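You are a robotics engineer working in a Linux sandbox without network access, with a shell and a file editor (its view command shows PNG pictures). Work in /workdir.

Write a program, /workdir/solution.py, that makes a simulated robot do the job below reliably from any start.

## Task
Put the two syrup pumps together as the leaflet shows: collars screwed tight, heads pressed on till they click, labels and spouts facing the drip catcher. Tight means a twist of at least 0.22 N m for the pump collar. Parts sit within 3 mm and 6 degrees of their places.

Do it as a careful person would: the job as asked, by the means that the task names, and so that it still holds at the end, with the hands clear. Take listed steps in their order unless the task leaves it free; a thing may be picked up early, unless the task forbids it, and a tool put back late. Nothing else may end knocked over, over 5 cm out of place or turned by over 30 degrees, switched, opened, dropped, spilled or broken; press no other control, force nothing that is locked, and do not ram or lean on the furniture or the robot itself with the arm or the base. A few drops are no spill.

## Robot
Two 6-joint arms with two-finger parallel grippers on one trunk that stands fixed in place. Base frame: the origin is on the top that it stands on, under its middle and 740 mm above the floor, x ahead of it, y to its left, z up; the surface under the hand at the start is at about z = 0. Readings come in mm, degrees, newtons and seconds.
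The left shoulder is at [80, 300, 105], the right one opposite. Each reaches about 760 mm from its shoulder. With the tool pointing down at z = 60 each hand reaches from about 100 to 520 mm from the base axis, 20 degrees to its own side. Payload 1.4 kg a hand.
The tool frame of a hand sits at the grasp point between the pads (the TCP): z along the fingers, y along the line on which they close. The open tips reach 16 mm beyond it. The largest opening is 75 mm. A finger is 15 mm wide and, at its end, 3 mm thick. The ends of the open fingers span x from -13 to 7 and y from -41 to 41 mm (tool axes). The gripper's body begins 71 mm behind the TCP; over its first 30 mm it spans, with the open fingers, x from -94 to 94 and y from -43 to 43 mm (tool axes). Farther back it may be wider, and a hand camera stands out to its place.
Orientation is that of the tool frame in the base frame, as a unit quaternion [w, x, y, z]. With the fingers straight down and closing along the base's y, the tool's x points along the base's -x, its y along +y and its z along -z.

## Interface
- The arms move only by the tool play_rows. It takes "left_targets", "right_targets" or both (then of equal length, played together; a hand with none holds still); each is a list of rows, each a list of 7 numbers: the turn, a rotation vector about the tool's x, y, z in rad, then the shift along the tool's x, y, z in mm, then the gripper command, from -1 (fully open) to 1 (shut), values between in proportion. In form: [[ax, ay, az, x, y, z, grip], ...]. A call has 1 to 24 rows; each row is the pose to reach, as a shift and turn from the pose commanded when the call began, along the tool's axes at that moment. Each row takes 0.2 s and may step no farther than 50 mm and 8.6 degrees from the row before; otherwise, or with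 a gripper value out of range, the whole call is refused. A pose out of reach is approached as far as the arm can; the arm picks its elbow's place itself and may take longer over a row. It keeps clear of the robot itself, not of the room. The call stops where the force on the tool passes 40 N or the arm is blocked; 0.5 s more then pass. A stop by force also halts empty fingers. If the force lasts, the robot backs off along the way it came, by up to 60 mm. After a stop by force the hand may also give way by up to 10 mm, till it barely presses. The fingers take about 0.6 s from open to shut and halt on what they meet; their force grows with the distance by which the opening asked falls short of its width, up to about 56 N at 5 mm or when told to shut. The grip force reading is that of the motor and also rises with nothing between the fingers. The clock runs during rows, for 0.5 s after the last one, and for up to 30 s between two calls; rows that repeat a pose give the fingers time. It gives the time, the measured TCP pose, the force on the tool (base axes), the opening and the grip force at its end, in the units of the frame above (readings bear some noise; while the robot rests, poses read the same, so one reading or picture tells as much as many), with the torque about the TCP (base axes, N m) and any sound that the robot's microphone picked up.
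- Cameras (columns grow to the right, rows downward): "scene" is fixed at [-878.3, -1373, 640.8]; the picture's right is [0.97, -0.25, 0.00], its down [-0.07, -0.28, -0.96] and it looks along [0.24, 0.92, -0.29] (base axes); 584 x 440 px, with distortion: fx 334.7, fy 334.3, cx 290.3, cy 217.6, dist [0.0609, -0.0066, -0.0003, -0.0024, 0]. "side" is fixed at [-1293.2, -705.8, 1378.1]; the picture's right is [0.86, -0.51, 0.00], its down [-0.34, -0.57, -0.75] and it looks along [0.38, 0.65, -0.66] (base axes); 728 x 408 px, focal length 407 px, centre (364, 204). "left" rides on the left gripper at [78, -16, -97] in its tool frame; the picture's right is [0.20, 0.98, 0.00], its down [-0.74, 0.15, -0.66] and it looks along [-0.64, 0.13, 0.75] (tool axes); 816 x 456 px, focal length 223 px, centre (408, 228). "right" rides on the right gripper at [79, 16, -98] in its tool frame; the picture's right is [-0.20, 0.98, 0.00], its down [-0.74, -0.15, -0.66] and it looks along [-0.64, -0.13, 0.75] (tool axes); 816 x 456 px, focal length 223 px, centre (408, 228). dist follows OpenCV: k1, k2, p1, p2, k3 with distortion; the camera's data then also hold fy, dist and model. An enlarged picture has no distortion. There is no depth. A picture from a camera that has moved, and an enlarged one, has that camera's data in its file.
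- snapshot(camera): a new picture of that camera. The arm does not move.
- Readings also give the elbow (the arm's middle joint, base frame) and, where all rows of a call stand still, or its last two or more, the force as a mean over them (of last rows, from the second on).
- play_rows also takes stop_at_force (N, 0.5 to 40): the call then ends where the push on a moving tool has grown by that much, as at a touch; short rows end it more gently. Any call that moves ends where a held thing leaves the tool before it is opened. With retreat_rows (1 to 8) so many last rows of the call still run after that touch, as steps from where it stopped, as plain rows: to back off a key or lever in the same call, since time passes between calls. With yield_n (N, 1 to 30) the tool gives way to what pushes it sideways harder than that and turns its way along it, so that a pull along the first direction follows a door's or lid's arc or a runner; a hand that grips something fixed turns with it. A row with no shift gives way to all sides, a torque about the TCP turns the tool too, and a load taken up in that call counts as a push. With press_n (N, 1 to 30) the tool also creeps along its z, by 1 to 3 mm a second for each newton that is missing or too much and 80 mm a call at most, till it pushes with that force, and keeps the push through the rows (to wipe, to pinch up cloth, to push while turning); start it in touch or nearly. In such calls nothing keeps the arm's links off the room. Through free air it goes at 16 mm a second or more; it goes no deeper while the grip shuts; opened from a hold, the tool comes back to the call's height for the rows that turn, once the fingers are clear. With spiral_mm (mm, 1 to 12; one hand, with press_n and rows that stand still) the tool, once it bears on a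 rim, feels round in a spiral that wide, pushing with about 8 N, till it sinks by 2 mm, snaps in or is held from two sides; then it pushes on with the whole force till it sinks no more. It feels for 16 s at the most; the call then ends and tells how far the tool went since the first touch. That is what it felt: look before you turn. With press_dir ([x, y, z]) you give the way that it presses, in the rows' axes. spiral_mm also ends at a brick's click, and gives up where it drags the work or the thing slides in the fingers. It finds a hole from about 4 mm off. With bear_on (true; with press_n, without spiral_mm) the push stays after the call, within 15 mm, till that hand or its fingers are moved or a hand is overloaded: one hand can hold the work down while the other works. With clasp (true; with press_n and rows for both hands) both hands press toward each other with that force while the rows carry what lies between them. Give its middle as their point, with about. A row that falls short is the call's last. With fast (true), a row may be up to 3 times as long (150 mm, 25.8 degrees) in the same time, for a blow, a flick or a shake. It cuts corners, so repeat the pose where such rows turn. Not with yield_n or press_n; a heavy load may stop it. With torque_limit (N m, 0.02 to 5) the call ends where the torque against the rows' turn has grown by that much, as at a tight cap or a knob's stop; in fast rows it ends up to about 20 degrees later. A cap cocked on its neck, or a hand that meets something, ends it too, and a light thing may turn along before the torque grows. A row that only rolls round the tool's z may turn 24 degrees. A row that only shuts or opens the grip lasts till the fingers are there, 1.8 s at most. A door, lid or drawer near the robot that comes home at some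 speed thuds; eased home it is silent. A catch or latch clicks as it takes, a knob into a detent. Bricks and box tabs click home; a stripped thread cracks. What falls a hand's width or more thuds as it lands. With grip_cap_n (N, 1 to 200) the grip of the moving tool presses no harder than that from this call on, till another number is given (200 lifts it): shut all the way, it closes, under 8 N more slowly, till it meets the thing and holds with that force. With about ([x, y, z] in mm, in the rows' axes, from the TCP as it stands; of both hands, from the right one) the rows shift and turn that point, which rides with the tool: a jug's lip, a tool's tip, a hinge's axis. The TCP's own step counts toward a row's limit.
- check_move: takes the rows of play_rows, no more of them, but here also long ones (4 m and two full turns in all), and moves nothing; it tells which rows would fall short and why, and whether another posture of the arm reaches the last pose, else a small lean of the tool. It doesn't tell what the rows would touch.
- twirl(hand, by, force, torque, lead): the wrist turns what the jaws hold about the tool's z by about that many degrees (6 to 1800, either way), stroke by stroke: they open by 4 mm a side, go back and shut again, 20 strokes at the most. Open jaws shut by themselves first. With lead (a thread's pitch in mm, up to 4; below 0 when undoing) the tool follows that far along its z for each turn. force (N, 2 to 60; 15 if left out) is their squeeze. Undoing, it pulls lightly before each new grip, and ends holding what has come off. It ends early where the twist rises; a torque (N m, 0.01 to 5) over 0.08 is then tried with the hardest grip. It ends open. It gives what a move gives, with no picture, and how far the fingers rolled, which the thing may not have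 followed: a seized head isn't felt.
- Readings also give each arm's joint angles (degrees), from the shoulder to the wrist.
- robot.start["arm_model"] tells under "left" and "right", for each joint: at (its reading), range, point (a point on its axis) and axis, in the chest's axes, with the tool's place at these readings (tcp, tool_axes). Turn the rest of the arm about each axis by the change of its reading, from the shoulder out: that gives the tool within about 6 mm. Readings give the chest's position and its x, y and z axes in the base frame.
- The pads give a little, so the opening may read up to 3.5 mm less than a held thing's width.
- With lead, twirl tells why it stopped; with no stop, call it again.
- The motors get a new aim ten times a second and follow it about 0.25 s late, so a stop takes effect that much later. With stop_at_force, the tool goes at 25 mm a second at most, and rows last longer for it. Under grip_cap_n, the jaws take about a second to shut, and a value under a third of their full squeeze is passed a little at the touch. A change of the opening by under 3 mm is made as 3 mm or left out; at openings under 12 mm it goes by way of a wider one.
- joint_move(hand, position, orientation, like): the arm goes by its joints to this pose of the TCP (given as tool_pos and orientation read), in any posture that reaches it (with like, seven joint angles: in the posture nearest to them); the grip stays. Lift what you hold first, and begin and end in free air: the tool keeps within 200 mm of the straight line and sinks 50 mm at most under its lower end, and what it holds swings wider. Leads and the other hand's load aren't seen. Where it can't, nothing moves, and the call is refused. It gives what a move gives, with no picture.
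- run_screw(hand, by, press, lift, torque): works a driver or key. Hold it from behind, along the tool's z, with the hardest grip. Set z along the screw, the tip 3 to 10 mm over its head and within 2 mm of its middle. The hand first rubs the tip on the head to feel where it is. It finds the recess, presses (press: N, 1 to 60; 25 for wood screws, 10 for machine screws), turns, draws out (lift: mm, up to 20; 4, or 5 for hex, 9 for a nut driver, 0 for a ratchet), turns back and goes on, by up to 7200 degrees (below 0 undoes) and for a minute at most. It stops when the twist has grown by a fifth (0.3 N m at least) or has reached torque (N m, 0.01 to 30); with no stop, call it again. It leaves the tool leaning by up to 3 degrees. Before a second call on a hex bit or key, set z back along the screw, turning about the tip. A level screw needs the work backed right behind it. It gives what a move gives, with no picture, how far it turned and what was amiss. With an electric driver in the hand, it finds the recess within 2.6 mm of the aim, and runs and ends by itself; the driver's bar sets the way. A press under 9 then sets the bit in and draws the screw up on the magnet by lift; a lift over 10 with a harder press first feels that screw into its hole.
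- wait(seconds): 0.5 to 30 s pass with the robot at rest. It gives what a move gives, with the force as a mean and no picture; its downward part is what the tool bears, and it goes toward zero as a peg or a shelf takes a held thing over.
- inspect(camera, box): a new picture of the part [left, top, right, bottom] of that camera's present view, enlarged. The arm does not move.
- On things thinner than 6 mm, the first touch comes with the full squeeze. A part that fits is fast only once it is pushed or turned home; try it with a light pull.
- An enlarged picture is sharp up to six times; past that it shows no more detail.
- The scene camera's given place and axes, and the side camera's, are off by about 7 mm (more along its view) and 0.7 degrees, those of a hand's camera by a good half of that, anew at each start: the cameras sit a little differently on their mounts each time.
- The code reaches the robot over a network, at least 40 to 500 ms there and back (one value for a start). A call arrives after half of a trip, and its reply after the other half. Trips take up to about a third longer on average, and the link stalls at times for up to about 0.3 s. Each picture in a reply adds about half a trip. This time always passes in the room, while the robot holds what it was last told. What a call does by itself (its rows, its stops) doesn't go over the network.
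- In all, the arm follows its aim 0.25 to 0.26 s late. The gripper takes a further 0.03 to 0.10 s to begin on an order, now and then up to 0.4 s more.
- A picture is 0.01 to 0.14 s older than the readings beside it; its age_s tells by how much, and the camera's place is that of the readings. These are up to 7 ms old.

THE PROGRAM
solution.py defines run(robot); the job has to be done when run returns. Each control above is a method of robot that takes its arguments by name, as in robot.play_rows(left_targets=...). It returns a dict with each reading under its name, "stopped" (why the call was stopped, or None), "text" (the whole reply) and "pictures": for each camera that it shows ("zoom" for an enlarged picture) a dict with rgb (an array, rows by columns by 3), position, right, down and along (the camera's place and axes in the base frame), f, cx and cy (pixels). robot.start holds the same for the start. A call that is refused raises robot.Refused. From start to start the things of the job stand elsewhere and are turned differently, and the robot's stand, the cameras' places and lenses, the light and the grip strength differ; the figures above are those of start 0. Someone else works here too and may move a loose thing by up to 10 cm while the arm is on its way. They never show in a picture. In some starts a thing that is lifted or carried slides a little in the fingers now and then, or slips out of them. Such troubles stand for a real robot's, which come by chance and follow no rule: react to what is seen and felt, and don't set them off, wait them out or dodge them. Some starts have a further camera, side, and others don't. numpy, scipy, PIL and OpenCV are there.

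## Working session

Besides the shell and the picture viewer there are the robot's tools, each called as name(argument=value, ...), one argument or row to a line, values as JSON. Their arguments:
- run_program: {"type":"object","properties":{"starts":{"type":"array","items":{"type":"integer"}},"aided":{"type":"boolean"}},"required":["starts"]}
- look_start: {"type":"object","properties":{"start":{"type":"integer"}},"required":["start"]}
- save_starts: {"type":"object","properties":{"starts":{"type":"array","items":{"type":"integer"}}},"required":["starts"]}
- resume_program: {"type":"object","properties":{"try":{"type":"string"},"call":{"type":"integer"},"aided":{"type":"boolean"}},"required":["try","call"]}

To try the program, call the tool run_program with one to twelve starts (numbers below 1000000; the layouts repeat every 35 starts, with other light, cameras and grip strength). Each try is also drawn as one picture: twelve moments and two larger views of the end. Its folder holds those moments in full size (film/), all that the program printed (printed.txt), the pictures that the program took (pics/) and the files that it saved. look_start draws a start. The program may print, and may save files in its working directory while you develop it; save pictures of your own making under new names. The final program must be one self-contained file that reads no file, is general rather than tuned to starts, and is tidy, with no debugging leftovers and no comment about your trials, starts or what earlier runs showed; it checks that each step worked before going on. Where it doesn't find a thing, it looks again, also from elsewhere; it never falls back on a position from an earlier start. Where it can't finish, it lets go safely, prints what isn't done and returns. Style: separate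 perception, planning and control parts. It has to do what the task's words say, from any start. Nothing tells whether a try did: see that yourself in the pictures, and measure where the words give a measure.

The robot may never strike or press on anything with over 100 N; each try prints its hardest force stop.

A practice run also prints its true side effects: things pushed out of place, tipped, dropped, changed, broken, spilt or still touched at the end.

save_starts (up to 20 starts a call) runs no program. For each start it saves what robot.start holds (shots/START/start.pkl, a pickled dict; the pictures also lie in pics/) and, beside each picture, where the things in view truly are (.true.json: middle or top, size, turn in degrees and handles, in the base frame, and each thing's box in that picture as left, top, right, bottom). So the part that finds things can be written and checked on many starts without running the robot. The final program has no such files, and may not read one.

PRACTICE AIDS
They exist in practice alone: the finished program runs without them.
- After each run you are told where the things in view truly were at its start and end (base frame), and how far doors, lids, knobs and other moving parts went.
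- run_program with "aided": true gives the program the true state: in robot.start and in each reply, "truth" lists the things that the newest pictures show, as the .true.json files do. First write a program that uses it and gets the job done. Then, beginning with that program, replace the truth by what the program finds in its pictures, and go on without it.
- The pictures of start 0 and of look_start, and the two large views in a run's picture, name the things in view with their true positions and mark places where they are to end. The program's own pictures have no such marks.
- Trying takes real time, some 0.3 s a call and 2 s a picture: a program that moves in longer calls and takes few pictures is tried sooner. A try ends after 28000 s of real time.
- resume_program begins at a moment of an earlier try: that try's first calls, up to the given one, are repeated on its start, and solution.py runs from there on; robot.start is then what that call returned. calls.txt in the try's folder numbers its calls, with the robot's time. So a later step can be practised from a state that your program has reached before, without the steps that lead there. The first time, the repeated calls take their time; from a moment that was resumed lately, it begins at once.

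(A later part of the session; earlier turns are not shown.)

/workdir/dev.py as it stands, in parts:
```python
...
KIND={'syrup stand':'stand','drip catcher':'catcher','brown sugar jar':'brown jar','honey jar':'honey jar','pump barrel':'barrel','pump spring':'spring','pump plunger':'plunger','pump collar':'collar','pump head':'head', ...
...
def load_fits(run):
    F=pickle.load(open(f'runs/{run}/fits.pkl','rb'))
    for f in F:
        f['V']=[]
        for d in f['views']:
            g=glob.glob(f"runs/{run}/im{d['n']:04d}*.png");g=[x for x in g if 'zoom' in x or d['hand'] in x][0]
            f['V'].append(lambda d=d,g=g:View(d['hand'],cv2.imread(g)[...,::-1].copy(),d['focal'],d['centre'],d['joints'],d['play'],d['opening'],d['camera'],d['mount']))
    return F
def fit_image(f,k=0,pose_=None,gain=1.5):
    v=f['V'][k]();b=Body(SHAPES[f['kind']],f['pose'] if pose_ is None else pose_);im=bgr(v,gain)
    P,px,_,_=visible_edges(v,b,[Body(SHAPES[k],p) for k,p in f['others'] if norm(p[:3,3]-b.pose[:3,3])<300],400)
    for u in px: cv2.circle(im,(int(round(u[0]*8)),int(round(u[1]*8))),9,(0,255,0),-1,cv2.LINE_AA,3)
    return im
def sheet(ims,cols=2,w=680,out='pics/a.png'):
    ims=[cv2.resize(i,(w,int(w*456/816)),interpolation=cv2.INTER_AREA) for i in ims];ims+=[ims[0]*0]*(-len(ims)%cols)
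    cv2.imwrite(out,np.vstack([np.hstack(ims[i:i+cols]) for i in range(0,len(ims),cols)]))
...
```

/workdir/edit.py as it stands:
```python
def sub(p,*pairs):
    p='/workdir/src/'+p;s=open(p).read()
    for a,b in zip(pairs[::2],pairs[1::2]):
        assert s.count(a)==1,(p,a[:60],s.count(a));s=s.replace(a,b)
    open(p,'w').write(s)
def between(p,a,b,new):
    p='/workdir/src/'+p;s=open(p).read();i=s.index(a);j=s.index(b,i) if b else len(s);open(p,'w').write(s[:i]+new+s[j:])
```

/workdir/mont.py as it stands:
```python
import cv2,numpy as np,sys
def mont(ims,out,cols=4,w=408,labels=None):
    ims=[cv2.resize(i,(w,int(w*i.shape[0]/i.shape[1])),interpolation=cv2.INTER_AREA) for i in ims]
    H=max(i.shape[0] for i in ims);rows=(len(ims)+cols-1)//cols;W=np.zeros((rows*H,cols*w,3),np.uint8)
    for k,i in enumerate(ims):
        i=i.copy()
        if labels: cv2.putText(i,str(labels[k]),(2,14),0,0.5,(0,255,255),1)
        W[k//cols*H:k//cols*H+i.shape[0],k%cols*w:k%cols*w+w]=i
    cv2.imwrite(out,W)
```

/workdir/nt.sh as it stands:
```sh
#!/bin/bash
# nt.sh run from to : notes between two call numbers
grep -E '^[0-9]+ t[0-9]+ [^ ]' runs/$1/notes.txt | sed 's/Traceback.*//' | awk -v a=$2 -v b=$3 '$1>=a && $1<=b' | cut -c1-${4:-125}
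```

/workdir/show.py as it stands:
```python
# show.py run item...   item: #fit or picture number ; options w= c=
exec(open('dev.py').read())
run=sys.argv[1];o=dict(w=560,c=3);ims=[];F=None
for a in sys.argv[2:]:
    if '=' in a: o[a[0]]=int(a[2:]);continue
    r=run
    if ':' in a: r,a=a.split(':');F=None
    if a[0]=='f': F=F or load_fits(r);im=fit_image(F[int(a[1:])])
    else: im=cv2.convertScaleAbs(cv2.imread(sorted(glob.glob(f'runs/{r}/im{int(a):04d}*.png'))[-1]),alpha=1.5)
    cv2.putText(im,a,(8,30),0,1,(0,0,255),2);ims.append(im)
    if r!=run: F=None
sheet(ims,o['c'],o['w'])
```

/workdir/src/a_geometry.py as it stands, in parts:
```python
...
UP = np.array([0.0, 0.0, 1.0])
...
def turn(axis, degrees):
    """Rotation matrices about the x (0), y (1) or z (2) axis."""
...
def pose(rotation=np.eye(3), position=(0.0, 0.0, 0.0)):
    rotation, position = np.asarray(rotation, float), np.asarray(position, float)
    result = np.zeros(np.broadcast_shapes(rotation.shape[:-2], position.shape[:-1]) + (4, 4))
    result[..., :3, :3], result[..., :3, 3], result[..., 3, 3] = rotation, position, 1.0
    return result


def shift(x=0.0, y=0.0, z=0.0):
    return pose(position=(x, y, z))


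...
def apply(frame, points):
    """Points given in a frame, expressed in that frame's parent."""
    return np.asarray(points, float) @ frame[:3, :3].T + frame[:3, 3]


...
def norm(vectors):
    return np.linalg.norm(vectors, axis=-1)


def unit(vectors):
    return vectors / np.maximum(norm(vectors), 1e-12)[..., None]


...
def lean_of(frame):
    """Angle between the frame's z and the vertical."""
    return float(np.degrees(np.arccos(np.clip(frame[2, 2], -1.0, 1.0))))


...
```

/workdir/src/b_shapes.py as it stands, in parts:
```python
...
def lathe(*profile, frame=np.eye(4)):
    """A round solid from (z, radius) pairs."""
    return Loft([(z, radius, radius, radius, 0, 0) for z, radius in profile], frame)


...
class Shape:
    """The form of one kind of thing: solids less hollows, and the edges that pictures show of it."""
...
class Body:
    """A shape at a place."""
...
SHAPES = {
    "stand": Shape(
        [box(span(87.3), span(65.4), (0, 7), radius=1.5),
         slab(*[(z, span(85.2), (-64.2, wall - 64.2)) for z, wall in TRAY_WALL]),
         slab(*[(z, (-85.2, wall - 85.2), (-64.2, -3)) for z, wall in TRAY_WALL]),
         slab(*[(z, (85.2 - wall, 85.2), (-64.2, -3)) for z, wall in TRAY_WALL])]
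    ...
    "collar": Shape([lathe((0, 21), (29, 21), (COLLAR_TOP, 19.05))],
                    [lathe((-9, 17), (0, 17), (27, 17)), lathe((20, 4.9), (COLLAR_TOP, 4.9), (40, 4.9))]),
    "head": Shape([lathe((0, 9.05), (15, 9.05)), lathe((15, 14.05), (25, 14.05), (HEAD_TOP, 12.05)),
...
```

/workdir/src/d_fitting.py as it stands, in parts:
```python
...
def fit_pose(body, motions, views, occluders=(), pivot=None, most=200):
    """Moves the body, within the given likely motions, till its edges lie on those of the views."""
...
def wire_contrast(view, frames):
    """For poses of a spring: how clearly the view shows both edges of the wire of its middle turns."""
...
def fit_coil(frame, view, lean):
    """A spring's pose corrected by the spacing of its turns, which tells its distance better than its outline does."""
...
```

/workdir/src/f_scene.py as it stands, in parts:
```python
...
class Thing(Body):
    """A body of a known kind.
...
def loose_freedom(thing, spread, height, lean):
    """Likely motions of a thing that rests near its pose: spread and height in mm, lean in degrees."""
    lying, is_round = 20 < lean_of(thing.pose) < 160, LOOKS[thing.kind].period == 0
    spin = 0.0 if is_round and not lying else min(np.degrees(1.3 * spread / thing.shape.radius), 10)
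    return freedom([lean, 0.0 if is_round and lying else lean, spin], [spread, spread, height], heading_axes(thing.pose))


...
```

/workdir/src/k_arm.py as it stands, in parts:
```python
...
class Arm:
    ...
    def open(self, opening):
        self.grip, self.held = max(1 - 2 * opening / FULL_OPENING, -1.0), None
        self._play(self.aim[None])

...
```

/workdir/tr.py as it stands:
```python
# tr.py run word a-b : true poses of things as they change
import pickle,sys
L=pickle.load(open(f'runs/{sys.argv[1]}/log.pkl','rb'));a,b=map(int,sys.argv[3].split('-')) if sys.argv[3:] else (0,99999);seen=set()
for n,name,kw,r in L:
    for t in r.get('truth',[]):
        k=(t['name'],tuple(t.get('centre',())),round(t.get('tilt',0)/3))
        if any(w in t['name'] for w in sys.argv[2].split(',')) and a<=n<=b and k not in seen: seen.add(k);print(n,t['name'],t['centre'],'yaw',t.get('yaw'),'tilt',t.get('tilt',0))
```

```bash
cd /workdir && export OMP_NUM_THREADS=1 && python3 show.py 021_start75 f188 933 f190 f77 f74 f83 w=520 c=3 && cat dev.py | head -80
```

```text
import glob,pickle,sys,os,time,json
for _f in sorted(glob.glob('/workdir/src/[a-z]_*.py')): exec(compile(open(_f).read(),_f,'exec'))
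np.set_printoptions(precision=2,suppress=True,linewidth=170)
from mont import mont
def unquat(q): return Rotation.from_quat([q[1],q[2],q[3],q[0]]).as_matrix()
def old_views(run):
    L=pickle.load(open(f'runs/{run}/log.pkl','rb'));V=[];play={h:0 for h in HANDS};last={h:0.4 for h in HANDS}
    for e in L:
        if e['kind']=='play':
            h=e['hand'];q=e['r'][h+'_joint angles'][0];play[h]=np.clip(play[h]-(q-last[h])/0.1,-1,1);last[h]=q;continue
        h=e['hand'];p=list(e['r']['pics'].values())[0]
        T=pose(Rotation.from_matrix(np.c_[p['right'],p['down'],p['along']]).as_matrix(),p['position'])
        v=View(h,cv2.imread(f"runs/{run}/im{e['n']:04d}.png")[...,::-1].copy(),p['f'],np.array([p['cx'],p['cy']])-0.5,joint_angles(h,T@inverse(CAMERA_MOUNT[h])),play[h],75.,T)
        v.n=e['n'];v.kind=e['kind'];V.append(v)
    return V
def cal_views(run):
    D,M=pickle.load(open(f'pics/cal_{run}.pkl','rb'));V=[]
    for d in D:
        v=View(d['hand'],d['rgb'],d['focal'],d['centre'],d['joints'],d['play'],75.,d['camera']);v.mount=ArmModel(v.hand,M[v.hand]).mount();v.n=d['n'];v.kind=d['kind'];v.good=d['good'];V.append(v)
    return V
def truth0(run):
    L=pickle.load(open(f'runs/{run}/log.pkl','rb'));out={}
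    for e in L:
        for t in e['r'].get('truth',[]): out[(t['name'],tuple(t['centre']))]=t
    return list(out.values())
def rectify(v,O,ex,ey,xr,yr,s=8,grid=10,gain=1.6):
    X,Y=np.meshgrid(np.arange(xr[0],xr[1],1/s),np.arange(yr[1],yr[0],-1/s));P=np.array(O)+X[...,None]*ex+Y[...,None]*ey
    uv,_=v.project(P);im=cv2.convertScaleAbs(cv2.remap(v.rgb,uv.astype('f4'),None,cv2.INTER_CUBIC)[...,::-1].copy(),alpha=gain)
    for x in range(int(np.ceil(xr[0]/grid))*grid,int(xr[1]),grid):
        for y in range(int(np.ceil(yr[0]/grid))*grid,int(yr[1])+1,grid): cv2.circle(im,(int((x-xr[0])*s),int((yr[1]-y)*s)),1,(0,255,0) if x and y else (0,0,255),-1)
    return im
def best_views(V,X,n=6,rad=0,key=None):
    c=[]
    for v in V:
        uv,d=v.project(np.array(X,float));r=rad*v.focal/max(d,1)
        if v.kind=='zoom' and v.good and v.inside(uv,d,r+2): c.append((key(v) if key else -v.focal/d,v))
    return [v for _,v in sorted(c,key=lambda a:a[0])[:n]]
def draw(im,v,body,col=(0,255,0),others=(),sp=1,rad=0):
    eye=v.camera[:3,3];P,_=body.shape.edges(apply(inverse(body.pose),eye),sp);P=apply(body.pose,P)
    h=body.hides(P,eye,-0.35)
    for o in others: h|=o.hides(P,eye,0)
    uv,d=v.project(P[~h])
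    for u in uv[v.inside(uv,d)]:
        if rad: cv2.circle(im,(int(round(u[0])),int(round(u[1]))),rad,col,-1)
        else: im[int(round(u[1])),int(round(u[0]))]=col
    return im
def bgr(v,gain=1.4): return cv2.convertScaleAbs(v.rgb[...,::-1].copy(),alpha=gain)
KIND={'syrup stand':'stand','drip catcher':'catcher','brown sugar jar':'brown jar','honey jar':'honey jar','pump barrel':'barrel','pump spring':'spring','pump plunger':'plunger','pump collar':'collar','pump head':'head','parts drainer':'drainer'}
def truth_body(t):
    k=KIND.get(t['name'])
    if k is None: return None,None
    S=SHAPES[k];R=turn(2,t['yaw'])@turn(0,t['tilt'])
    return k,Body(S,pose(R,np.array(t['centre'])-R@S.middle))
def crop(im,v,b,pad=1.15,size=300):
    uv,d=v.project(apply(b.pose,b.shape.surface));lo,hi=uv.min(0),uv.max(0);c=(lo+hi)/2;r=max((hi-lo).max()/2*pad,12)
    s=size/2/r;Mx=np.array([[s,0,size/2-c[0]*s],[0,s,size/2-c[1]*s]]);return Mx
def overlay(v,b,others=(),size=300,gain=1.5,pad=1.15):
    Mx=crop(None,v,b,pad,size);im=cv2.warpAffine(bgr(v,gain),Mx,(size,size),flags=cv2.INTER_CUBIC)
    P,px,_,_=visible_edges(v,b,others,250)
    for u in px@Mx[:,:2].T+Mx[:,2]:
        if 0<=u[0]<size-1 and 0<=u[1]<size-1: im[int(round(u[1])),int(round(u[0]))]=(0,255,0)
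    return im
def survey_views(run):
    V=[]
    for n,h,f,c,q,play,qo in pickle.load(open(f'runs/{run}/survey.pkl','rb')):
        m=ArmModel(h);v=View(h,cv2.imread(f'runs/{run}/im{n:04d}{h}.png')[...,::-1].copy(),f,c,q,play,75.,m.camera(q,play),m.mount());v.qo=qo;V.append(v)
    return V
def calibrated(run,redo=False):
    V=survey_views(run);p=f'pics/cal_{run}.pkl'
    if redo or not os.path.exists(p):
        c=Calibration();t=time.time()
        for v in V: c.add(v)
        r=c.solve();print(run,'miss %.2f'%r,len(c.pairs),sum(len(x[2]) for x in c.pairs),'%.1fs'%(time.time()-t));pickle.dump(([v.camera for v in V],{h:c.models[h].values for h in HANDS}),open(p,'wb'))
    C,M=pickle.load(open(p,'rb'));M={h:ArmModel(h,M[h]) for h in HANDS}
    for v,c in zip(V,C):
        v.camera=c;v.mount=M[v.hand].mount();o=OTHER[v.hand]
        v.robot=ROBOT_BASE+link_bodies(v.hand,v.joints)+arm_bodies(o,v.qo,M[o].tool(v.qo),75)
    return V,M
def truths(run):
    out=[]
```

View /workdir/pics/a.png

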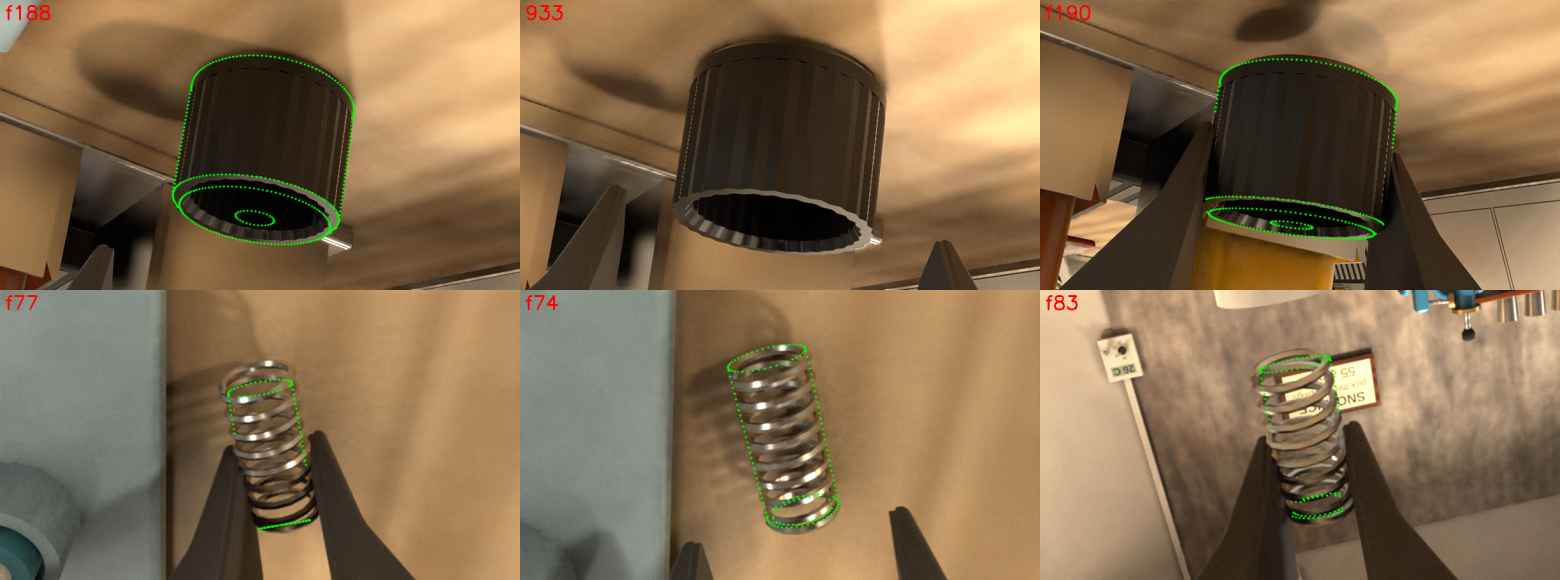

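```bash
cd /workdir && export OMP_NUM_THREADS=1 && for r in 474-476 496-496 524-524 554-554 582-582 619-619 656-656 671-673 775-777 789-789; do python3 tr.py 021_start75 spring $r | grep -v "185.0, 595"; done; sed -n 80,130p dev.py; cat src/d_fitting.py
```

```text
474 pump spring [345.0, -9.0, 7.0] yaw -163.0 tilt 90
475 pump spring [347.0, -17.0, 14.0] yaw -164.0 tilt 92
496 pump spring [325.0, 246.0, 175.0] yaw -5.0 tilt 171
524 pump spring [322.0, 247.0, 175.0] yaw -5.0 tilt 171
554 pump spring [326.0, 247.0, 175.0] yaw -5.0 tilt 172
582 pump spring [324.0, 249.0, 179.0] yaw -5.0 tilt 163
619 pump spring [324.0, 248.0, 177.0] yaw -5.0 tilt 157
656 pump spring [322.0, 237.0, 176.0] yaw -5.0 tilt 158
671 pump spring [324.0, 237.0, 158.0] yaw -5.0 tilt 158
672 pump spring [324.0, 236.0, 158.0] yaw -5.0 tilt 158
673 pump spring [363.0, 75.0, 34.0] yaw 28.0 tilt 2
775 pump spring [323.0, 254.0, 107.0] yaw 143.0 tilt 0
775 pump spring [370.0, 45.0, 7.0] yaw 12.0 tilt 90
776 pump spring [370.0, 45.0, 26.0] yaw 12.0 tilt 90
789 pump spring [323.0, 254.0, 107.0] yaw 143.0 tilt 0
789 pump spring [415.0, 258.0, 179.0] yaw 70.0 tilt 1
    out=[]
    for _,_,_,r in pickle.load(open(f'runs/{run}/log.pkl','rb')):
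        for t in r.get('truth',[]):
            if not any(t['name']==o['name'] and norm(np.subtract(t['centre'],o['centre']))<5 for o in out): out.append(t)
    return out
RUNS=[f'008_start{s}' for s in (0,1,4,5,8,9,13,17)]
def aligned_truth(run):
    p=f'pics/al_{run}.pkl'
    if not os.path.exists(p):
        V,M=calibrated(run);B=[truth_body(t) for t in truths(run)];B=[(k,b) for k,b in B if k];a=[];c=[]
        for k,b in B:
            if k in('collar','head','catcher'):
                f=fit_pose(b,freedom([.3,.3,2],[8,8,2]),V);a.append(b.middle);c.append(apply(f.pose,b.shape.middle))
        a,c=np.array(a),np.array(c);a0,c0=a.mean(0),c.mean(0);u,w=(a-a0)[:,:2],(c-c0)[:,:2]
        R=turn(2,np.degrees(np.arctan2((u[:,0]*w[:,1]-u[:,1]*w[:,0]).sum(),(u*w).sum())));G=pose(R,c0-R@a0);print(run,'rigid residual',np.abs(apply(G,a)-c).max(0))
        pickle.dump((G,[(k,G@b.pose) for k,b in B]),open(p,'wb'))
    G,L=pickle.load(open(p,'rb'));return G,[(k,Body(SHAPES[k],T)) for k,T in L]
def load_scene(run):
    T,H=pickle.load(open(f'pics/scene_{run}.pkl','rb'));S=Scene();S.things=[Thing(SHAPES[k],p,k) for k,p in T];S.clutter=Body(Relief(H,2*CELL),shift(*WORK_AREA[0]));return S
_ls=load_scene
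def load_scene(run):
    S=_ls(run);p=np.array([t.middle[:2] for t in S.things if t.kind in HOLDS]);S.extent=np.array([[120,p[:,1].min()],[520,p[:,1].max()]]);return S
def load_fits(run):
    F=pickle.load(open(f'runs/{run}/fits.pkl','rb'))
    for f in F:
        f['V']=[]
        for d in f['views']:
            g=glob.glob(f"runs/{run}/im{d['n']:04d}*.png");g=[x for x in g if 'zoom' in x or d['hand'] in x][0]
            f['V'].append(lambda d=d,g=g:View(d['hand'],cv2.imread(g)[...,::-1].copy(),d['focal'],d['centre'],d['joints'],d['play'],d['opening'],d['camera'],d['mount']))
    return F
def fit_image(f,k=0,pose_=None,gain=1.5):
    v=f['V'][k]();b=Body(SHAPES[f['kind']],f['pose'] if pose_ is None else pose_);im=bgr(v,gain)
    P,px,_,_=visible_edges(v,b,[Body(SHAPES[k],p) for k,p in f['others'] if norm(p[:3,3]-b.pose[:3,3])<300],400)
    for u in px: cv2.circle(im,(int(round(u[0]*8)),int(round(u[1]*8))),9,(0,255,0),-1,cv2.LINE_AA,3)
    return im
def sheet(ims,cols=2,w=680,out='pics/a.png'):
    ims=[cv2.resize(i,(w,int(w*456/816)),interpolation=cv2.INTER_AREA) for i in ims];ims+=[ims[0]*0]*(-len(ims)%cols)
    cv2.imwrite(out,np.vstack([np.hstack(ims[i:i+cols]) for i in range(0,len(ims),cols)]))
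def view_of(run,d):
    g=[x for x in glob.glob(f"runs/{run}/im{d['n']:04d}*.png") if 'zoom' in x or d['hand'] in x][0]
    v=View(d['hand'],cv2.imread(g)[...,::-1].copy(),d['focal'],d['centre'],d['joints'],d['play'],d['opening'],d['camera'],d['mount']);v.n=d['n'];return v
def orbit(kind):
    out=[]
    for run in('013_start0','013_start9','013_start13'):
        st=pickle.load(open(f'runs/{run}/state_survey.pkl','rb'));O,_=pickle.load(open(f'runs/{run}/orbit.pkl','rb'))
        for i,(k,T,_) in enumerate(st['things']):
            if kind in k:
                vs=[view_of(run,z) for j,w,z in O if j==i];others=[Body(SHAPES[k2],T2) for j,(k2,T2,_) in enumerate(st['things']) if j!=i and 5<norm(T2[:3,3]-T[:3,3])<330]
                if len(vs)>2: out.append(dict(run=run,kind=k,pose=T,views=vs,others=others))
    return out
def upright_crop(v,b,size=(400,560),pad=1.08,gain=1.6):
# ======================================================================================
# Perception: measuring a pose by the edges in pictures
# ======================================================================================

RANDOM = np.random.default_rng(0)
FAIR_SUPPORT, GOOD_SUPPORT = 0.42, 0.6


@dataclass
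class Fit:
    """A measured pose, the share of its edges that the pictures show, and how many were in sight."""
    pose: np.ndarray
    support: float
    seen: int

    @property
    def shown(self):
        return self.seen > 20 and self.support > FAIR_SUPPORT

    @property
    def refuted(self):
        return self.seen > 60 and self.support < 0.75 * FAIR_SUPPORT


def freedom(turns, shifts, axes=np.eye(3)):
    """Columns of likely turns (degrees) and shifts (mm) about and along the given axes."""
    columns = np.kron(np.eye(2), axes) * np.concatenate([turns, shifts])
    return columns[:, norm(columns.T) > 0]


def displaced(frame, pivot, motion):
    return shift(*pivot) @ small_motion(motion) @ shift(*-pivot) @ frame


def smoothed(view, step):
    octave = int(max(np.round(np.log2(step)), 0))
    if octave not in view.cache:
        view.cache[octave] = cv2.GaussianBlur(view.rgb, (0, 0), 0.7 * 2 ** octave)
    return view.cache[octave].astype(np.float32)


def edges_across(view, pixels, across, step, count=5):
    """Offsets (pixels) and strengths of the clearest picture edges along lines across the given points."""
    ticks, along = np.arange(-18, 19) * step, across[:, ::-1] * (1, -1)
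    picture = smoothed(view, step)
    line = pixels[:, None] + ticks[:, None] * across[:, None]
    colours = np.array([cv2.remap(picture, (line + k * 1.6 * max(step, 1) * along[:, None]).astype(np.float32), None,
                                  cv2.INTER_LINEAR, borderMode=cv2.BORDER_REPLICATE) for k in (-1, 0, 1)])
    slopes = (colours[:, :, 2:] - colours[:, :, :-2]) / min(step, 1)
    slope = norm(slopes.mean(0))
    clarity = slope * (slope / (norm(slopes).mean(0) + 1e-6)) ** 2 / (colours[1, :, 1:-1].mean(-1) + 50)
    before, here, after = slope[:, :-2], slope[:, 1:-1], slope[:, 2:]
    strengths = np.where((here > before) & (here >= after), 1 - 1 / (1 + (clarity[:, 1:-1] / 0.09) ** 2), 0)
    offsets = ticks[2:-2] + step * np.clip((before - after) / (2 * (before + after - 2 * here) - 1e-6), -1, 1)
    best = np.argsort(-strengths * (1 - 0.3 * np.abs(ticks[2:-2]) / ticks[-1]), axis=1)[:, :count]
    return np.take_along_axis(offsets, best, 1), np.take_along_axis(strengths, best, 1)


def visible_edges(view, body, occluders, most):
    """Edge points of the body that the view should show: places, pixels, pixel normals and pixels per mm."""
    scale = view.focal / max(view.project(body.middle)[1], 60.0)
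    points, ways = body.shape.edges(apply(inverse(body.pose), view.eye), 3.0 / scale)
    points, ways = apply(body.pose, points), ways @ body.pose[:3, :3].T
    pixels, depth = view.project(points)
    along = view.project(points + ways)[0] - pixels
    keep = np.flatnonzero(view.inside(pixels, depth, 4.0) & (norm(along) > 0.15 * view.focal / np.maximum(depth, 1)))
    keep = keep[::len(keep) // (2 * most) + 1]
    for other, margin in [(other, 0.5) for other in view.own_hand()] + [(body, -0.35)] + [
            (other, -0.35) for other in occluders]:
        keep = keep[~other.hides(points[keep], view.eye, margin)]
    return points[keep], pixels[keep], unit(along[keep])[:, ::-1] * (1, -1), view.focal / depth[keep]


def edge_clues(view, body, pivot, motions, share, occluders, most):
    """For the body's edge points: pixels moved per motion, nearby picture edges, and the noise to expect."""
    points, pixels, across, scale = visible_edges(view, body, occluders, most)
    if len(points) < 6:
        return None
    travel = np.cross(np.radians(motions[:3].T)[:, None], points - pivot) + motions[3:].T[:, None]
    rates = ((view.project(points + 0.01 * travel)[0] - pixels) * across).sum(-1).T / 0.01
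    step = max(0.6, (2.5 * share * np.percentile(norm(rates), 90) + 3) / 16)
    offsets, strengths = edges_across(view, pixels, across, step)
    noise = np.maximum(np.hypot(0.55, 0.2 * scale), 0.7 * step)
    return rates / noise[:, None], offsets / noise[:, None], strengths, np.full(len(points), 1 / (2 + len(points) / 40))


def best_state(state, share, rates, offsets, strengths, weights):
    """The motion, near the given one, that lays most edge points on picture edges."""
    strengths = strengths / (1 + 0.15 * strengths.sum(1, keepdims=True))

    def matches(steps, width):
        misses = offsets - (steps @ rates.T)[..., None]
        return misses, strengths * np.exp(-0.5 * (misses / width) ** 2)

    def scores(steps, likeness):
        return np.log(0.12 + likeness) @ weights - 0.5 * ((state + steps) ** 2).sum(1)

    ticks = np.arange(-30.0, 31.0)
    table = (strengths[:, None] * np.exp(-0.5 * ((offsets[:, None] - ticks[:, None]) / 2.0) ** 2)).sum(-1)
    steps = RANDOM.normal(size=(int(40 + 900 * share), len(state))) * share * 1.1
    steps[0] = 0
    cells = np.clip(np.round(steps @ rates.T).astype(int) + 30, 0, 60)
    steps = steps[np.argsort(-scores(steps, table[np.arange(len(table)), cells]))[:int(6 + 20 * share)]]
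    products = (rates[:, :, None] * rates[:, None]).reshape(len(rates), -1)
    for width in (2.5, 2.0, 2.0, 1.5, 1.5, 1.2, 1.0, 1.0, 1.0, 1.0):
        misses, likeness = matches(steps, width)
        pull = likeness / (0.12 + likeness.sum(-1, keepdims=True)) * weights[:, None] / width ** 2
        stiffness = (pull.sum(-1) @ products).reshape(-1, len(state), len(state)) + np.eye(len(state))
        force = (pull * misses).sum(-1) @ rates - state - steps
        steps = steps + 1.4 * np.linalg.solve(stiffness, force[..., None])[..., 0]
    return state + steps[np.argmax(scores(steps, matches(steps, 1.0)[1].sum(-1)))]


def fit_pose(body, motions, views, occluders=(), pivot=None, most=200):
    """Moves the body, within the given likely motions, till its edges lie on those of the views."""
    pivot = body.middle if pivot is None else pivot
    occluders = [other for other in occluders if norm(other.middle - body.middle) < other.shape.radius + 260]
    doubt = (np.radians(norm(motions[:3].T)) * body.shape.radius + norm(motions[3:].T)).max()
    shares = [1.0] + [0.3 ** k for k in range(1, 5) if doubt * 0.3 ** (k - 1) > 0.8] + [0.0]
    state = np.zeros(motions.shape[1])
    for share in shares:
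        trial = Body(body.shape, displaced(body.pose, pivot, motions @ state))
        clues = [edge_clues(view, trial, pivot, motions, share, occluders, most) for view in views]
        if not any(clues):
            return Fit(body.pose, 0.0, 0)
        rates, offsets, strengths, weights = (np.concatenate(part) for part in zip(*filter(None, clues)))
        before, state = state, best_state(state, share, rates, offsets, strengths, weights)
    misses = offsets - (rates @ (state - before))[:, None]
    shown = (strengths * np.exp(-0.5 * (misses / 1.3) ** 2)).max(1)
    return Fit(displaced(body.pose, pivot, motions @ state), float(np.average(shown, weights=weights)), len(shown))


def wire_contrast(view, frames):
    """For poses of a spring: how clearly the view shows both edges of the wire of its middle turns."""
    turns = np.linspace(-3.5, 3.5, 98)
    wire = np.column_stack([turn(2, 360 * turns)[:, :2, 0] * COIL_RADIUS, SPRING_TOP / 2 + COIL_PITCH * turns])
    pixels, depth = view.project(wire @ frames[:, :3, :3].transpose(0, 2, 1) + frames[:, None, :3, 3])
    across = unit(np.gradient(pixels, axis=1))[..., ::-1] * (1, -1) * (view.focal / depth)[..., None]
    picture, contrast = np.log(smoothed(view, 1) + 30), 0.0
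    for edge in (-WIRE_RADIUS, WIRE_RADIUS):
        before, after = (cv2.remap(picture, np.float32(pixels + across * (edge + step)), None, cv2.INTER_LINEAR,
                                   borderMode=cv2.BORDER_REPLICATE) for step in (-0.17, 0.17))
        contrast += np.minimum(norm(after - before), 0.5).mean(1)
    return contrast


def fit_coil(frame, view, lean):
    """A spring's pose corrected by the spacing of its turns, which tells its distance better than its outline does."""
    middle, axis = apply(frame, UP * SPRING_TOP / 2), frame[:3, 2]
    sight = unit(middle - view.eye)
    if abs(sight @ axis) > 0.8:
        return frame
    side = unit(np.cross(axis, sight))
    motions = freedom([lean, 0.0, 1.0], [0.4, 0.0, 7.0], np.column_stack([side, np.cross(sight, side), sight]))
    states = RANDOM.uniform(-1, 1, (5000, 5))
    for spread in np.geomspace(0.15, 0.01, 9):
        frames = displaced(frame, middle, states[:, 1:] @ motions.T) @ pose(turn(2, 180 * states[:, 0]))
        best = np.argsort(0.004 * (states[:, 1:] ** 2).sum(1) - wire_contrast(view, frames))[:20]
        states = np.repeat(states[best], 20, 0) + RANDOM.normal(size=(400, 5)) * spread * (0.5, 1, 2, 2, 1)
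    return frames[best[0]] @ pose(turn(2, -yaw_of(inverse(frame) @ frames[best[0]])))
```

```bash
cd /workdir && export OMP_NUM_THREADS=1 && cat > t.py <<'P'
exec(open('dev.py').read())
run='021_start75';F=load_fits(run)
for k in (75,76,77,78,79,82,83,91,92,101,102,110,111,115,116,117,120,121,122,129,130,155,156,157,160,142,145):
    f=F[k];v=f['V'][0]();out=[]
    for lean in (5,14,25):
        P=fit_coil(f['pose'],v,lean);out.append('%5.1f c%.3f'%(lean_of(P),wire_contrast(v,P@pose(turn(2,np.arange(0,360,4.)))).max()))
    sight=unit(apply(f['pose'],UP*15)-v.eye)@f['pose'][:3,2]
    print(k,f['views'][0]['n'],'s%.2f'%f['support'],'before %.1f fit %.1f'%(lean_of(f['before']),lean_of(f['pose'])),out,'%.2f'%sight)
P
python3 t.py; for r in 479 488 516 547 577 603 612 652 780 785; do python3 tr.py 021_start75 spring $((r-1))-$r | grep -v -e "185.0, 595" -e "107.0"| tail -1; done
```

```text
75 476 s0.55 before 83.4 fit 81.8 [' 88.0 c0.550', ' 88.0 c0.550', ' 88.0 c0.550'] 0.39
76 476 s0.60 before 83.4 fit 74.7 [' 77.3 c0.532', ' 70.3 c0.503', ' 76.7 c0.526'] 0.28
77 476 s0.59 before 83.4 fit 52.2 [' 56.5 c0.513', ' 56.4 c0.514', ' 73.6 c0.508'] -0.10
78 479 s0.61 before 0.3 fit 1.2 ['  1.0 c0.589', '  1.1 c0.557', '  2.5 c0.581'] 0.29
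79 479 s0.65 before 0.3 fit 1.8 ['  0.8 c0.581', '  7.2 c0.556', '  1.1 c0.584'] 0.28
82 488 s0.64 before 0.4 fit 0.8 ['  0.5 c0.568', '  1.2 c0.584', '  0.8 c0.593'] 0.34
83 488 s0.62 before 0.4 fit 6.5 ['  3.4 c0.575', '  1.4 c0.569', '  1.3 c0.566'] 0.24
91 516 s0.65 before 0.2 fit 0.8 ['  1.2 c0.553', ' 12.0 c0.548', '  0.6 c0.550'] 0.37
92 516 s0.67 before 0.2 fit 7.3 [' 10.1 c0.544', ' 10.0 c0.545', '  1.2 c0.550'] 0.25
101 547 s0.63 before 0.5 fit 0.5 ['  0.4 c0.546', '  8.8 c0.553', '  6.2 c0.552'] 0.36
102 547 s0.63 before 0.5 fit 3.9 ['  0.3 c0.559', '  9.4 c0.563', '  0.9 c0.552'] 0.30
110 577 s0.63 before 0.2 fit 0.7 ['  3.2 c0.544', '  0.7 c0.538', '  0.5 c0.535'] 0.39
111 577 s0.66 before 0.2 fit 8.3 ['  7.2 c0.542', '  0.9 c0.536', '  0.4 c0.548'] 0.25
115 603 s0.55 before 0.2 fit 0.5 ['  1.0 c0.535', ' 13.0 c0.533', ' 13.0 c0.532'] 0.26
116 603 s0.59 before 0.2 fit 0.7 ['  0.4 c0.540', ' 13.0 c0.554', ' 13.0 c0.553'] 0.26
117 603 s0.62 before 0.2 fit 4.0 ['  5.0 c0.377', '  5.4 c0.378', ' 19.4 c0.386'] 0.12
120 612 s0.54 before 0.2 fit 0.4 ['  0.1 c0.442', '  8.9 c0.435', ' 19.0 c0.455'] 0.10
121 612 s0.59 before 0.2 fit 3.2 ['  4.2 c0.451', '  4.3 c0.443', '  8.3 c0.443'] 0.14
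122 612 s0.64 before 0.2 fit 1.1 ['  4.8 c0.524', '  6.0 c0.518', ' 18.6 c0.544'] 0.15
129 652 s0.57 before 0.2 fit 1.7 ['  1.0 c0.554', '  0.8 c0.554', '  1.0 c0.551'] 0.24
130 652 s0.60 before 0.2 fit 1.7 ['  0.3 c0.555', '  0.1 c0.552', '  0.2 c0.555'] 0.24
155 777 s0.64 before 83.0 fit 84.4 [' 90.5 c0.681', ' 90.6 c0.682', ' 90.7 c0.683'] 0.41
156 777 s0.65 before 83.0 fit 89.7 [' 89.6 c0.687', ' 81.1 c0.602', ' 81.2 c0.602'] 0.49
157 780 s0.70 before 0.6 fit 3.9 ['  0.7 c0.596', '  0.8 c0.597', '  0.6 c0.596'] 0.55
160 785 s0.70 before 0.1 fit 3.2 ['  0.4 c0.619', '  0.6 c0.614', '  0.4 c0.616'] 0.55
142 726 s0.74 before 0.3 fit 0.2 ['  0.4 c0.757', '  0.3 c0.757', '  0.4 c0.756'] -0.43
145 733 s0.73 before 0.1 fit 0.6 ['  0.6 c0.739', '  0.2 c0.729', '  0.2 c0.732'] -0.45
478 pump spring [327.0, 247.0, 185.0] yaw -5.0 tilt 169
487 pump spring [325.0, 247.0, 183.0] yaw -5.0 tilt 172
515 pump spring [324.0, 246.0, 183.0] yaw -5.0 tilt 172
546 pump spring [322.0, 248.0, 177.0] yaw -5.0 tilt 171
576 pump spring [325.0, 244.0, 180.0] yaw -6.0 tilt 171
602 pump spring [323.0, 249.0, 183.0] yaw -5.0 tilt 159
611 pump spring [324.0, 251.0, 189.0] yaw -4.0 tilt 154
651 pump spring [323.0, 237.0, 182.0] yaw -5.0 tilt 159
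779 pump spring [419.0, 258.0, 186.0] yaw 70.0 tilt 0
784 pump spring [416.0, 258.0, 184.0] yaw 70.0 tilt 0
```

```bash
cd /workdir && export OMP_NUM_THREADS=1 && cat > t1.py <<'P'
exec(open('dev.py').read())
res={}
for run in sorted(glob.glob('runs/021*')):
    run=run[5:];F=load_fits(run);L=pickle.load(open(f'runs/{run}/log.pkl','rb'));cnt={}
    for k,f in enumerate(F):
        if f['text']=='measure' and f['kind'] in('collar','catcher') and f['pose'][2,3]<60 and f['support']>0.4 and not (k and F[k-1]['views'][0]['n']==f['views'][0]['n']):
            n=f['views'][0]['n'];b=Thing(SHAPES[f['kind']],f['pose'],f['kind']);tilt=None
            for e in L:
                if e[0]>n: break
                for t in e[3].get('truth',[]):
                    if KIND.get(t['name'])==f['kind'] and norm(np.array(t['centre'])-b.middle)<35: tilt=t.get('tilt',0)
            key=(f['kind'],round(lean_of(b.pose)/90)*90,None if tilt is None else round(tilt/90)*90);cnt[key]=cnt.get(key,0)+1
            if cnt[key]>8: continue
            v=f['V'][0]();O=[Body(SHAPES[kk],p) for kk,p in f['others']]
            c=replace(b,pose=b.pose@shift(*b.shape.middle)@pose(turn(0,180))@shift(*-b.shape.middle))
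            s=[fit_pose(x,loose_freedom(x,1.5,1.5,0.4),[v],O).support for x in (b,c)]
            res.setdefault(key,[]).append('%.2f%+.2f'%(s[0],s[1]-s[0]))
for k,v in res.items(): print(k,' '.join(sorted(v,key=lambda s:-float(s[4:]))[:14]),len(v))
P
python3 t1.py
```

```text
('catcher', 0, 0) 0.67+0.19 0.76+0.16 0.71+0.16 0.83+0.15 0.82+0.15 0.71+0.14 0.70+0.13 0.74+0.12 0.75+0.12 0.76+0.11 0.78+0.10 0.76+0.10 0.73+0.09 0.75+0.08 26
('collar', 0, 0) 0.86-0.19 0.81-0.20 0.85-0.21 0.87-0.21 0.86-0.21 0.84-0.21 0.85-0.21 0.85-0.21 0.85-0.23 0.76-0.23 0.87-0.23 0.89-0.24 0.90-0.24 0.91-0.24 49
('catcher', 180, 0) 0.83-0.10 0.85-0.13 2
('collar', 90, 90) 0.66-0.10 0.66-0.15 2
('collar', 0, 180) 0.53+0.10 0.56+0.08 0.55+0.06 0.52+0.05 0.55+0.05 0.55-0.03 0.62-0.04 0.63-0.05 8
```

```bash
cd /workdir && export OMP_NUM_THREADS=1 && ./nt.sh 021_start71 0 400 | awk '/STEP 1 /{f=1} /STEP 2/{f=0} f' | grep -v -e "measure stand" | cut -c1-118 | head -50; python3 tr.py 021_start71 catcher | awk 'NR%6==0' | cut -c1-70 | head -20;  python3 tr.py 021_start71 catcher | tail -1
```

```text
40 t82 STEP 1 put the drip catcher in its tray
40 t82 catcher at -197.5 146.4 top 16.4 yaw 161.1
40 t82 move catcher right tilt 10 final True
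43 t118 #0 measure catcher s0.78 n192 d[ 0.  -0.  -0.1  0.9 -0.1  0.2] at [286.7 -78.5   0.2]
47 t123 #1 measure catcher s0.76 n191 d[ 0.1 -0.  -0.   0.   0.2 -0.2] at [286.7 -78.2  -0. ]
54 t133 gripped 53.6 of 53.2 miss 1.5
55 t136 SETBACK the catcher slipped out of the fingers^^^^^^^^^^^^^^^^^^^^^^^^^^^^^^^^^^^^^^^^^^^^^^^^^^^^^^^^^^^
66 t151 doubted []
66 t151 found catcher s1.35 lean 177 at [283.9 -81.1   8.8]
66 t151 searched around [285.3 -79.3]: missing []
66 t151 STEP 1 put the drip catcher in its tray
66 t151 catcher at -199.8 144.0 top 18.4 yaw 161.4
66 t151 move catcher left tilt 170 final False
71 t177 #2 measure catcher s0.83 n130 d[-2.   0.5  0.1 -0.   0.1 -1.1] at [283.8 -81.2  15.9]
74 t180 #3 measure catcher s0.85 n129 d[-0.7  0.1 -0.  -0.   0.1  0.2] at [283.8 -81.   16.1]
78 t186 gripped 53.6 of 53.2 miss 0.5
80 t188 #4 held catcher s0.74 n113 d[-0.4  0.6 -0.5  0.5  0.2  0.9] at [282.3 -79.2  30.3]
80 t188 DROP catcher at [282.1 -79.   22.1]
82 t191 SETBACK the catcher was let fallay_catcher(stand, catcher)
93 t206 doubted []
93 t206 found catcher s1.34 lean 1 at [281.7 -76.4   8.9]
93 t206 searched around [282.1 -79. ]: missing []
93 t206 STEP 1 put the drip catcher in its tray
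93 t206 catcher at -201.2 149.0 top 17.6 yaw 161.8
93 t206 move catcher right tilt 40 final True
97 t222 #5 measure catcher s0.73 n190 d[ 0.2  0.3 -0.1  1.6  0.4 -1.8] at [283.3 -76.2  -1.1]
103 t229 #6 measure catcher s0.72 n249 d[ 0.4  0.2  0.1  0.1  0.2 -0.4] at [283.4 -75.9  -1.5]
107 t236 gripped 53.6 of 53.2 miss 0.9
109 t238 #7 held catcher s0.70 n232 d[ 0.2 -0.3 -0.1  0.3 -0.4 -0.5] at [281.  -79.3  17.6]
111 t243 #8 held catcher s0.67 n226 d[ 0.5  0.   0.2  0.  -0.5 -0.2] at [ 499.1 -209.4   36.1]
111 t243 #9 held catcher s0.67 n226 d[ 0.5 -0.   0.1 -0.  -0.4 -0.2] at [ 499.1 -209.3   36.1]
117 t250 #11 held catcher s0.68 n226 d[-0.3  0.1  0.2 -0.3 -0.   0.4] at [ 507.5 -212.2   34.4]
117 t250 #12 held catcher s0.67 n225 d[-0.2  0.1  0.2 -0.3 -0.1  0.3] at [ 507.5 -212.2   34.4]
132 t269 catcher at 0.0 -19.0 top 31.5 yaw 180.0
160 t308 #16 measure catcher s0.72 n217 d[-2.2 -0.3  0.   0.5  0.6  0.2] at [ 504.6 -192.4    8.2]
160 t308 catcher at 0.6 0.5 top 25.7 yaw 0.0
160 t308 CHECKPOINT 1
81 drip catcher [283.0, -74.0, 9.0] yaw 171.0 tilt 0
116 drip catcher [508.0, -210.0, 44.0] yaw -171.0 tilt 1
126 drip catcher [507.0, -209.0, 27.0] yaw -171.0 tilt 1
152 drip catcher [507.0, -199.0, 20.0] yaw -171.0 tilt 8
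155 drip catcher [505.0, -190.0, 17.0] yaw -171.0 tilt 0
```

```bash
cd /workdir && export OMP_NUM_THREADS=1 && cat > t1.py <<'P'
exec(open('dev.py').read())
run='021_start75';F=load_fits(run);L=pickle.load(open(f'runs/{run}/log.pkl','rb'));S=[]
for k,f in enumerate(F):
    if f['text']=='measure' and f['kind']=='collar' and f['pose'][2,3]<60 and 0.4<f['support']<0.72 and not (k and F[k-1]['views'][0]['n']==f['views'][0]['n']): S.append((k,f,f['V'][0]()))
S=S[:14];print([k for k,_,_ in S])
for r,ch,top in ((17,2,19.05),(17.5,2,19.05),(18,2,19.05),(16.5,2,19.05),(17.3,2.5,18.5),(17.3,3,19.05),(17.3,1.5,19.05)):
    sh=Shape([lathe((0,21),(31-ch,21),(31,top))],[lathe((-9,r),(0,r),(27,r)),lathe((20,4.9),(31,4.9),(40,4.9))]);out=[];ims=[]
    for k,f,v in S:
        b=Thing(sh,f['pose']@shift(z=31)@pose(turn(0,180)),'collar');ft=fit_pose(b,loose_freedom(b,1.5,1.5,0.4),[v]);out.append(ft.support);SHAPES['collar']=sh;ims.append(fit_image(f,0,ft.pose,2.2))
    print(r,ch,top,np.array(out),np.mean(out))
    if r==17: sheet(ims[:6],3,520)
P
python3 t1.py
```

```text
[187, 189, 277, 279, 281, 361, 385, 387, 476, 478, 479, 556, 558, 559]
17 2 19.05 [0.63 0.57 0.64 0.52 0.58 0.62 0.56 0.6  0.62 0.71 0.8  0.69 0.66 0.63] 0.6310025454212173
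17.5 2 19.05 [0.67 0.62 0.7  0.57 0.61 0.65 0.59 0.62 0.65 0.77 0.82 0.74 0.7  0.73] 0.6751482065332134
18 2 19.05 [0.75 0.68 0.78 0.66 0.69 0.72 0.64 0.64 0.74 0.82 0.85 0.79 0.8  0.8 ] 0.7402989399573079
16.5 2 19.05 [0.62 0.58 0.63 0.52 0.56 0.59 0.56 0.6  0.62 0.69 0.77 0.66 0.65 0.63] 0.6195852889835126
17.3 2.5 18.5 [0.61 0.6  0.63 0.54 0.58 0.63 0.61 0.61 0.59 0.7  0.76 0.67 0.63 0.64] 0.6292846310933916
17.3 3 19.05 [0.59 0.54 0.57 0.55 0.52 0.59 0.58 0.58 0.56 0.67 0.73 0.64 0.58 0.58] 0.5917157033966074
17.3 1.5 19.05 [0.67 0.63 0.65 0.57 0.63 0.61 0.57 0.6  0.62 0.71 0.76 0.69 0.66 0.66] 0.6448170568807209
```

View /workdir/pics/a.png

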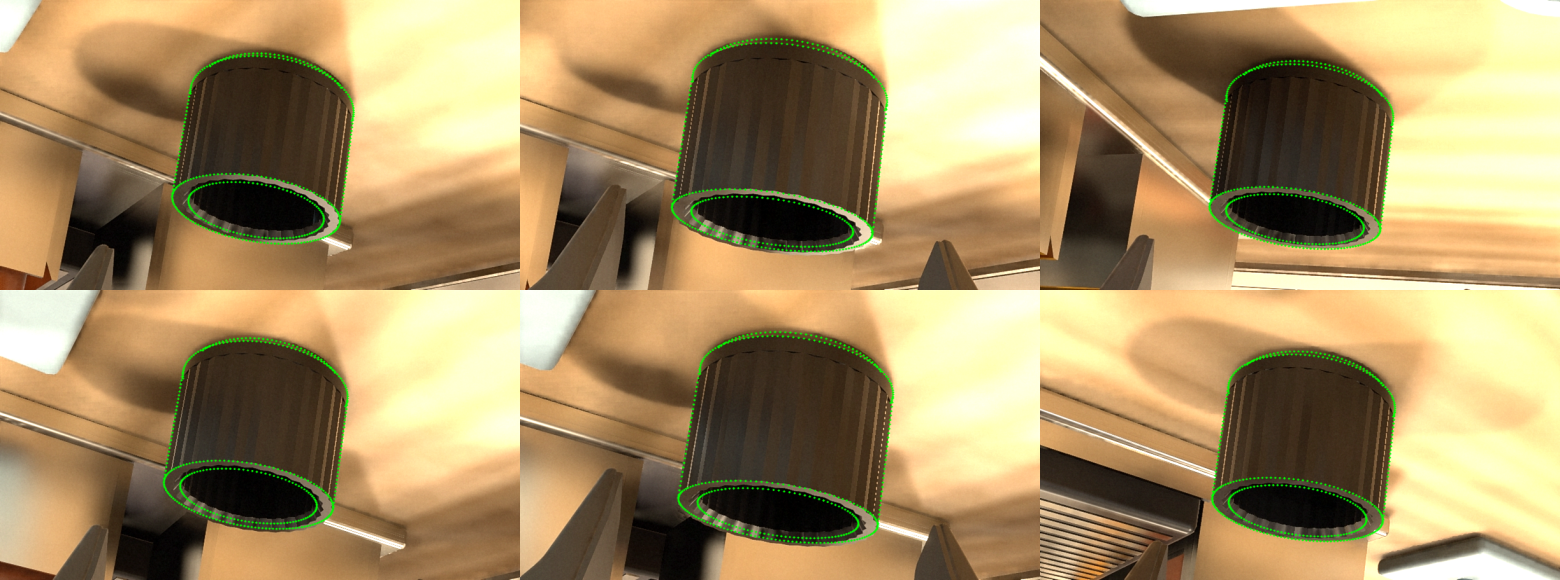

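```bash
cd /workdir && export OMP_NUM_THREADS=1 && python3 - <<'P'
from edit import *
sub('b_shapes.py','lathe((-9, 17), (0, 17), (27, 17))','lathe((-9, 18.1), (0, 18.1), (27, 18.1))')
P
cat > t1.py <<'P'
exec(open('dev.py').read())
res={}
for run in sorted(glob.glob('runs/021*')):
    run=run[5:];F=load_fits(run);L=pickle.load(open(f'runs/{run}/log.pkl','rb'));cnt={}
    for k,f in enumerate(F):
        if f['text']=='measure' and f['kind'] in('collar',) and f['pose'][2,3]<60 and f['support']>0.4 and not (k and F[k-1]['views'][0]['n']==f['views'][0]['n']):
            n=f['views'][0]['n'];b=Thing(SHAPES[f['kind']],f['pose'],f['kind']);tilt=None
            for e in L:
                if e[0]>n: break
                for t in e[3].get('truth',[]):
                    if KIND.get(t['name'])==f['kind'] and norm(np.array(t['centre'])-b.middle)<35: tilt=t.get('tilt',0)
            key=(f['kind'],round(lean_of(b.pose)/90)*90,None if tilt is None else round(tilt/90)*90);cnt[key]=cnt.get(key,0)+1
            if cnt[key]>16: continue
            v=f['V'][0]();O=[Body(SHAPES[kk],p) for kk,p in f['others']]
            c=replace(b,pose=b.pose@shift(*b.shape.middle)@pose(turn(0,180))@shift(*-b.shape.middle))
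            s=[fit_pose(x,loose_freedom(x,1.5,1.5,0.4),[v],O).support for x in (b,c)]
            res.setdefault(key,[]).append('%.2f%+.2f'%(s[0],s[1]-s[0]))
for k,v in res.items(): print(k,' '.join(sorted(v,key=lambda s:-float(s[4:]))[:16]),len(v))
P
python3 t1.py
```

```text
('collar', 0, 0) 0.86-0.21 0.84-0.22 0.81-0.23 0.86-0.23 0.85-0.24 0.77-0.24 0.85-0.24 0.87-0.25 0.79-0.25 0.85-0.25 0.89-0.26 0.85-0.26 0.87-0.26 0.87-0.26 0.86-0.27 0.90-0.27 50
('collar', 90, 90) 0.67-0.11 0.65-0.11 2
('collar', 0, 180) 0.53+0.25 0.56+0.23 0.62+0.23 0.57+0.23 0.61+0.21 0.57+0.21 0.57+0.19 0.62+0.19 0.64+0.18 0.55+0.17 0.57+0.15 0.55+0.13 0.51+0.13 0.62+0.09 0.63+0.07 0.55+0.07 16
```

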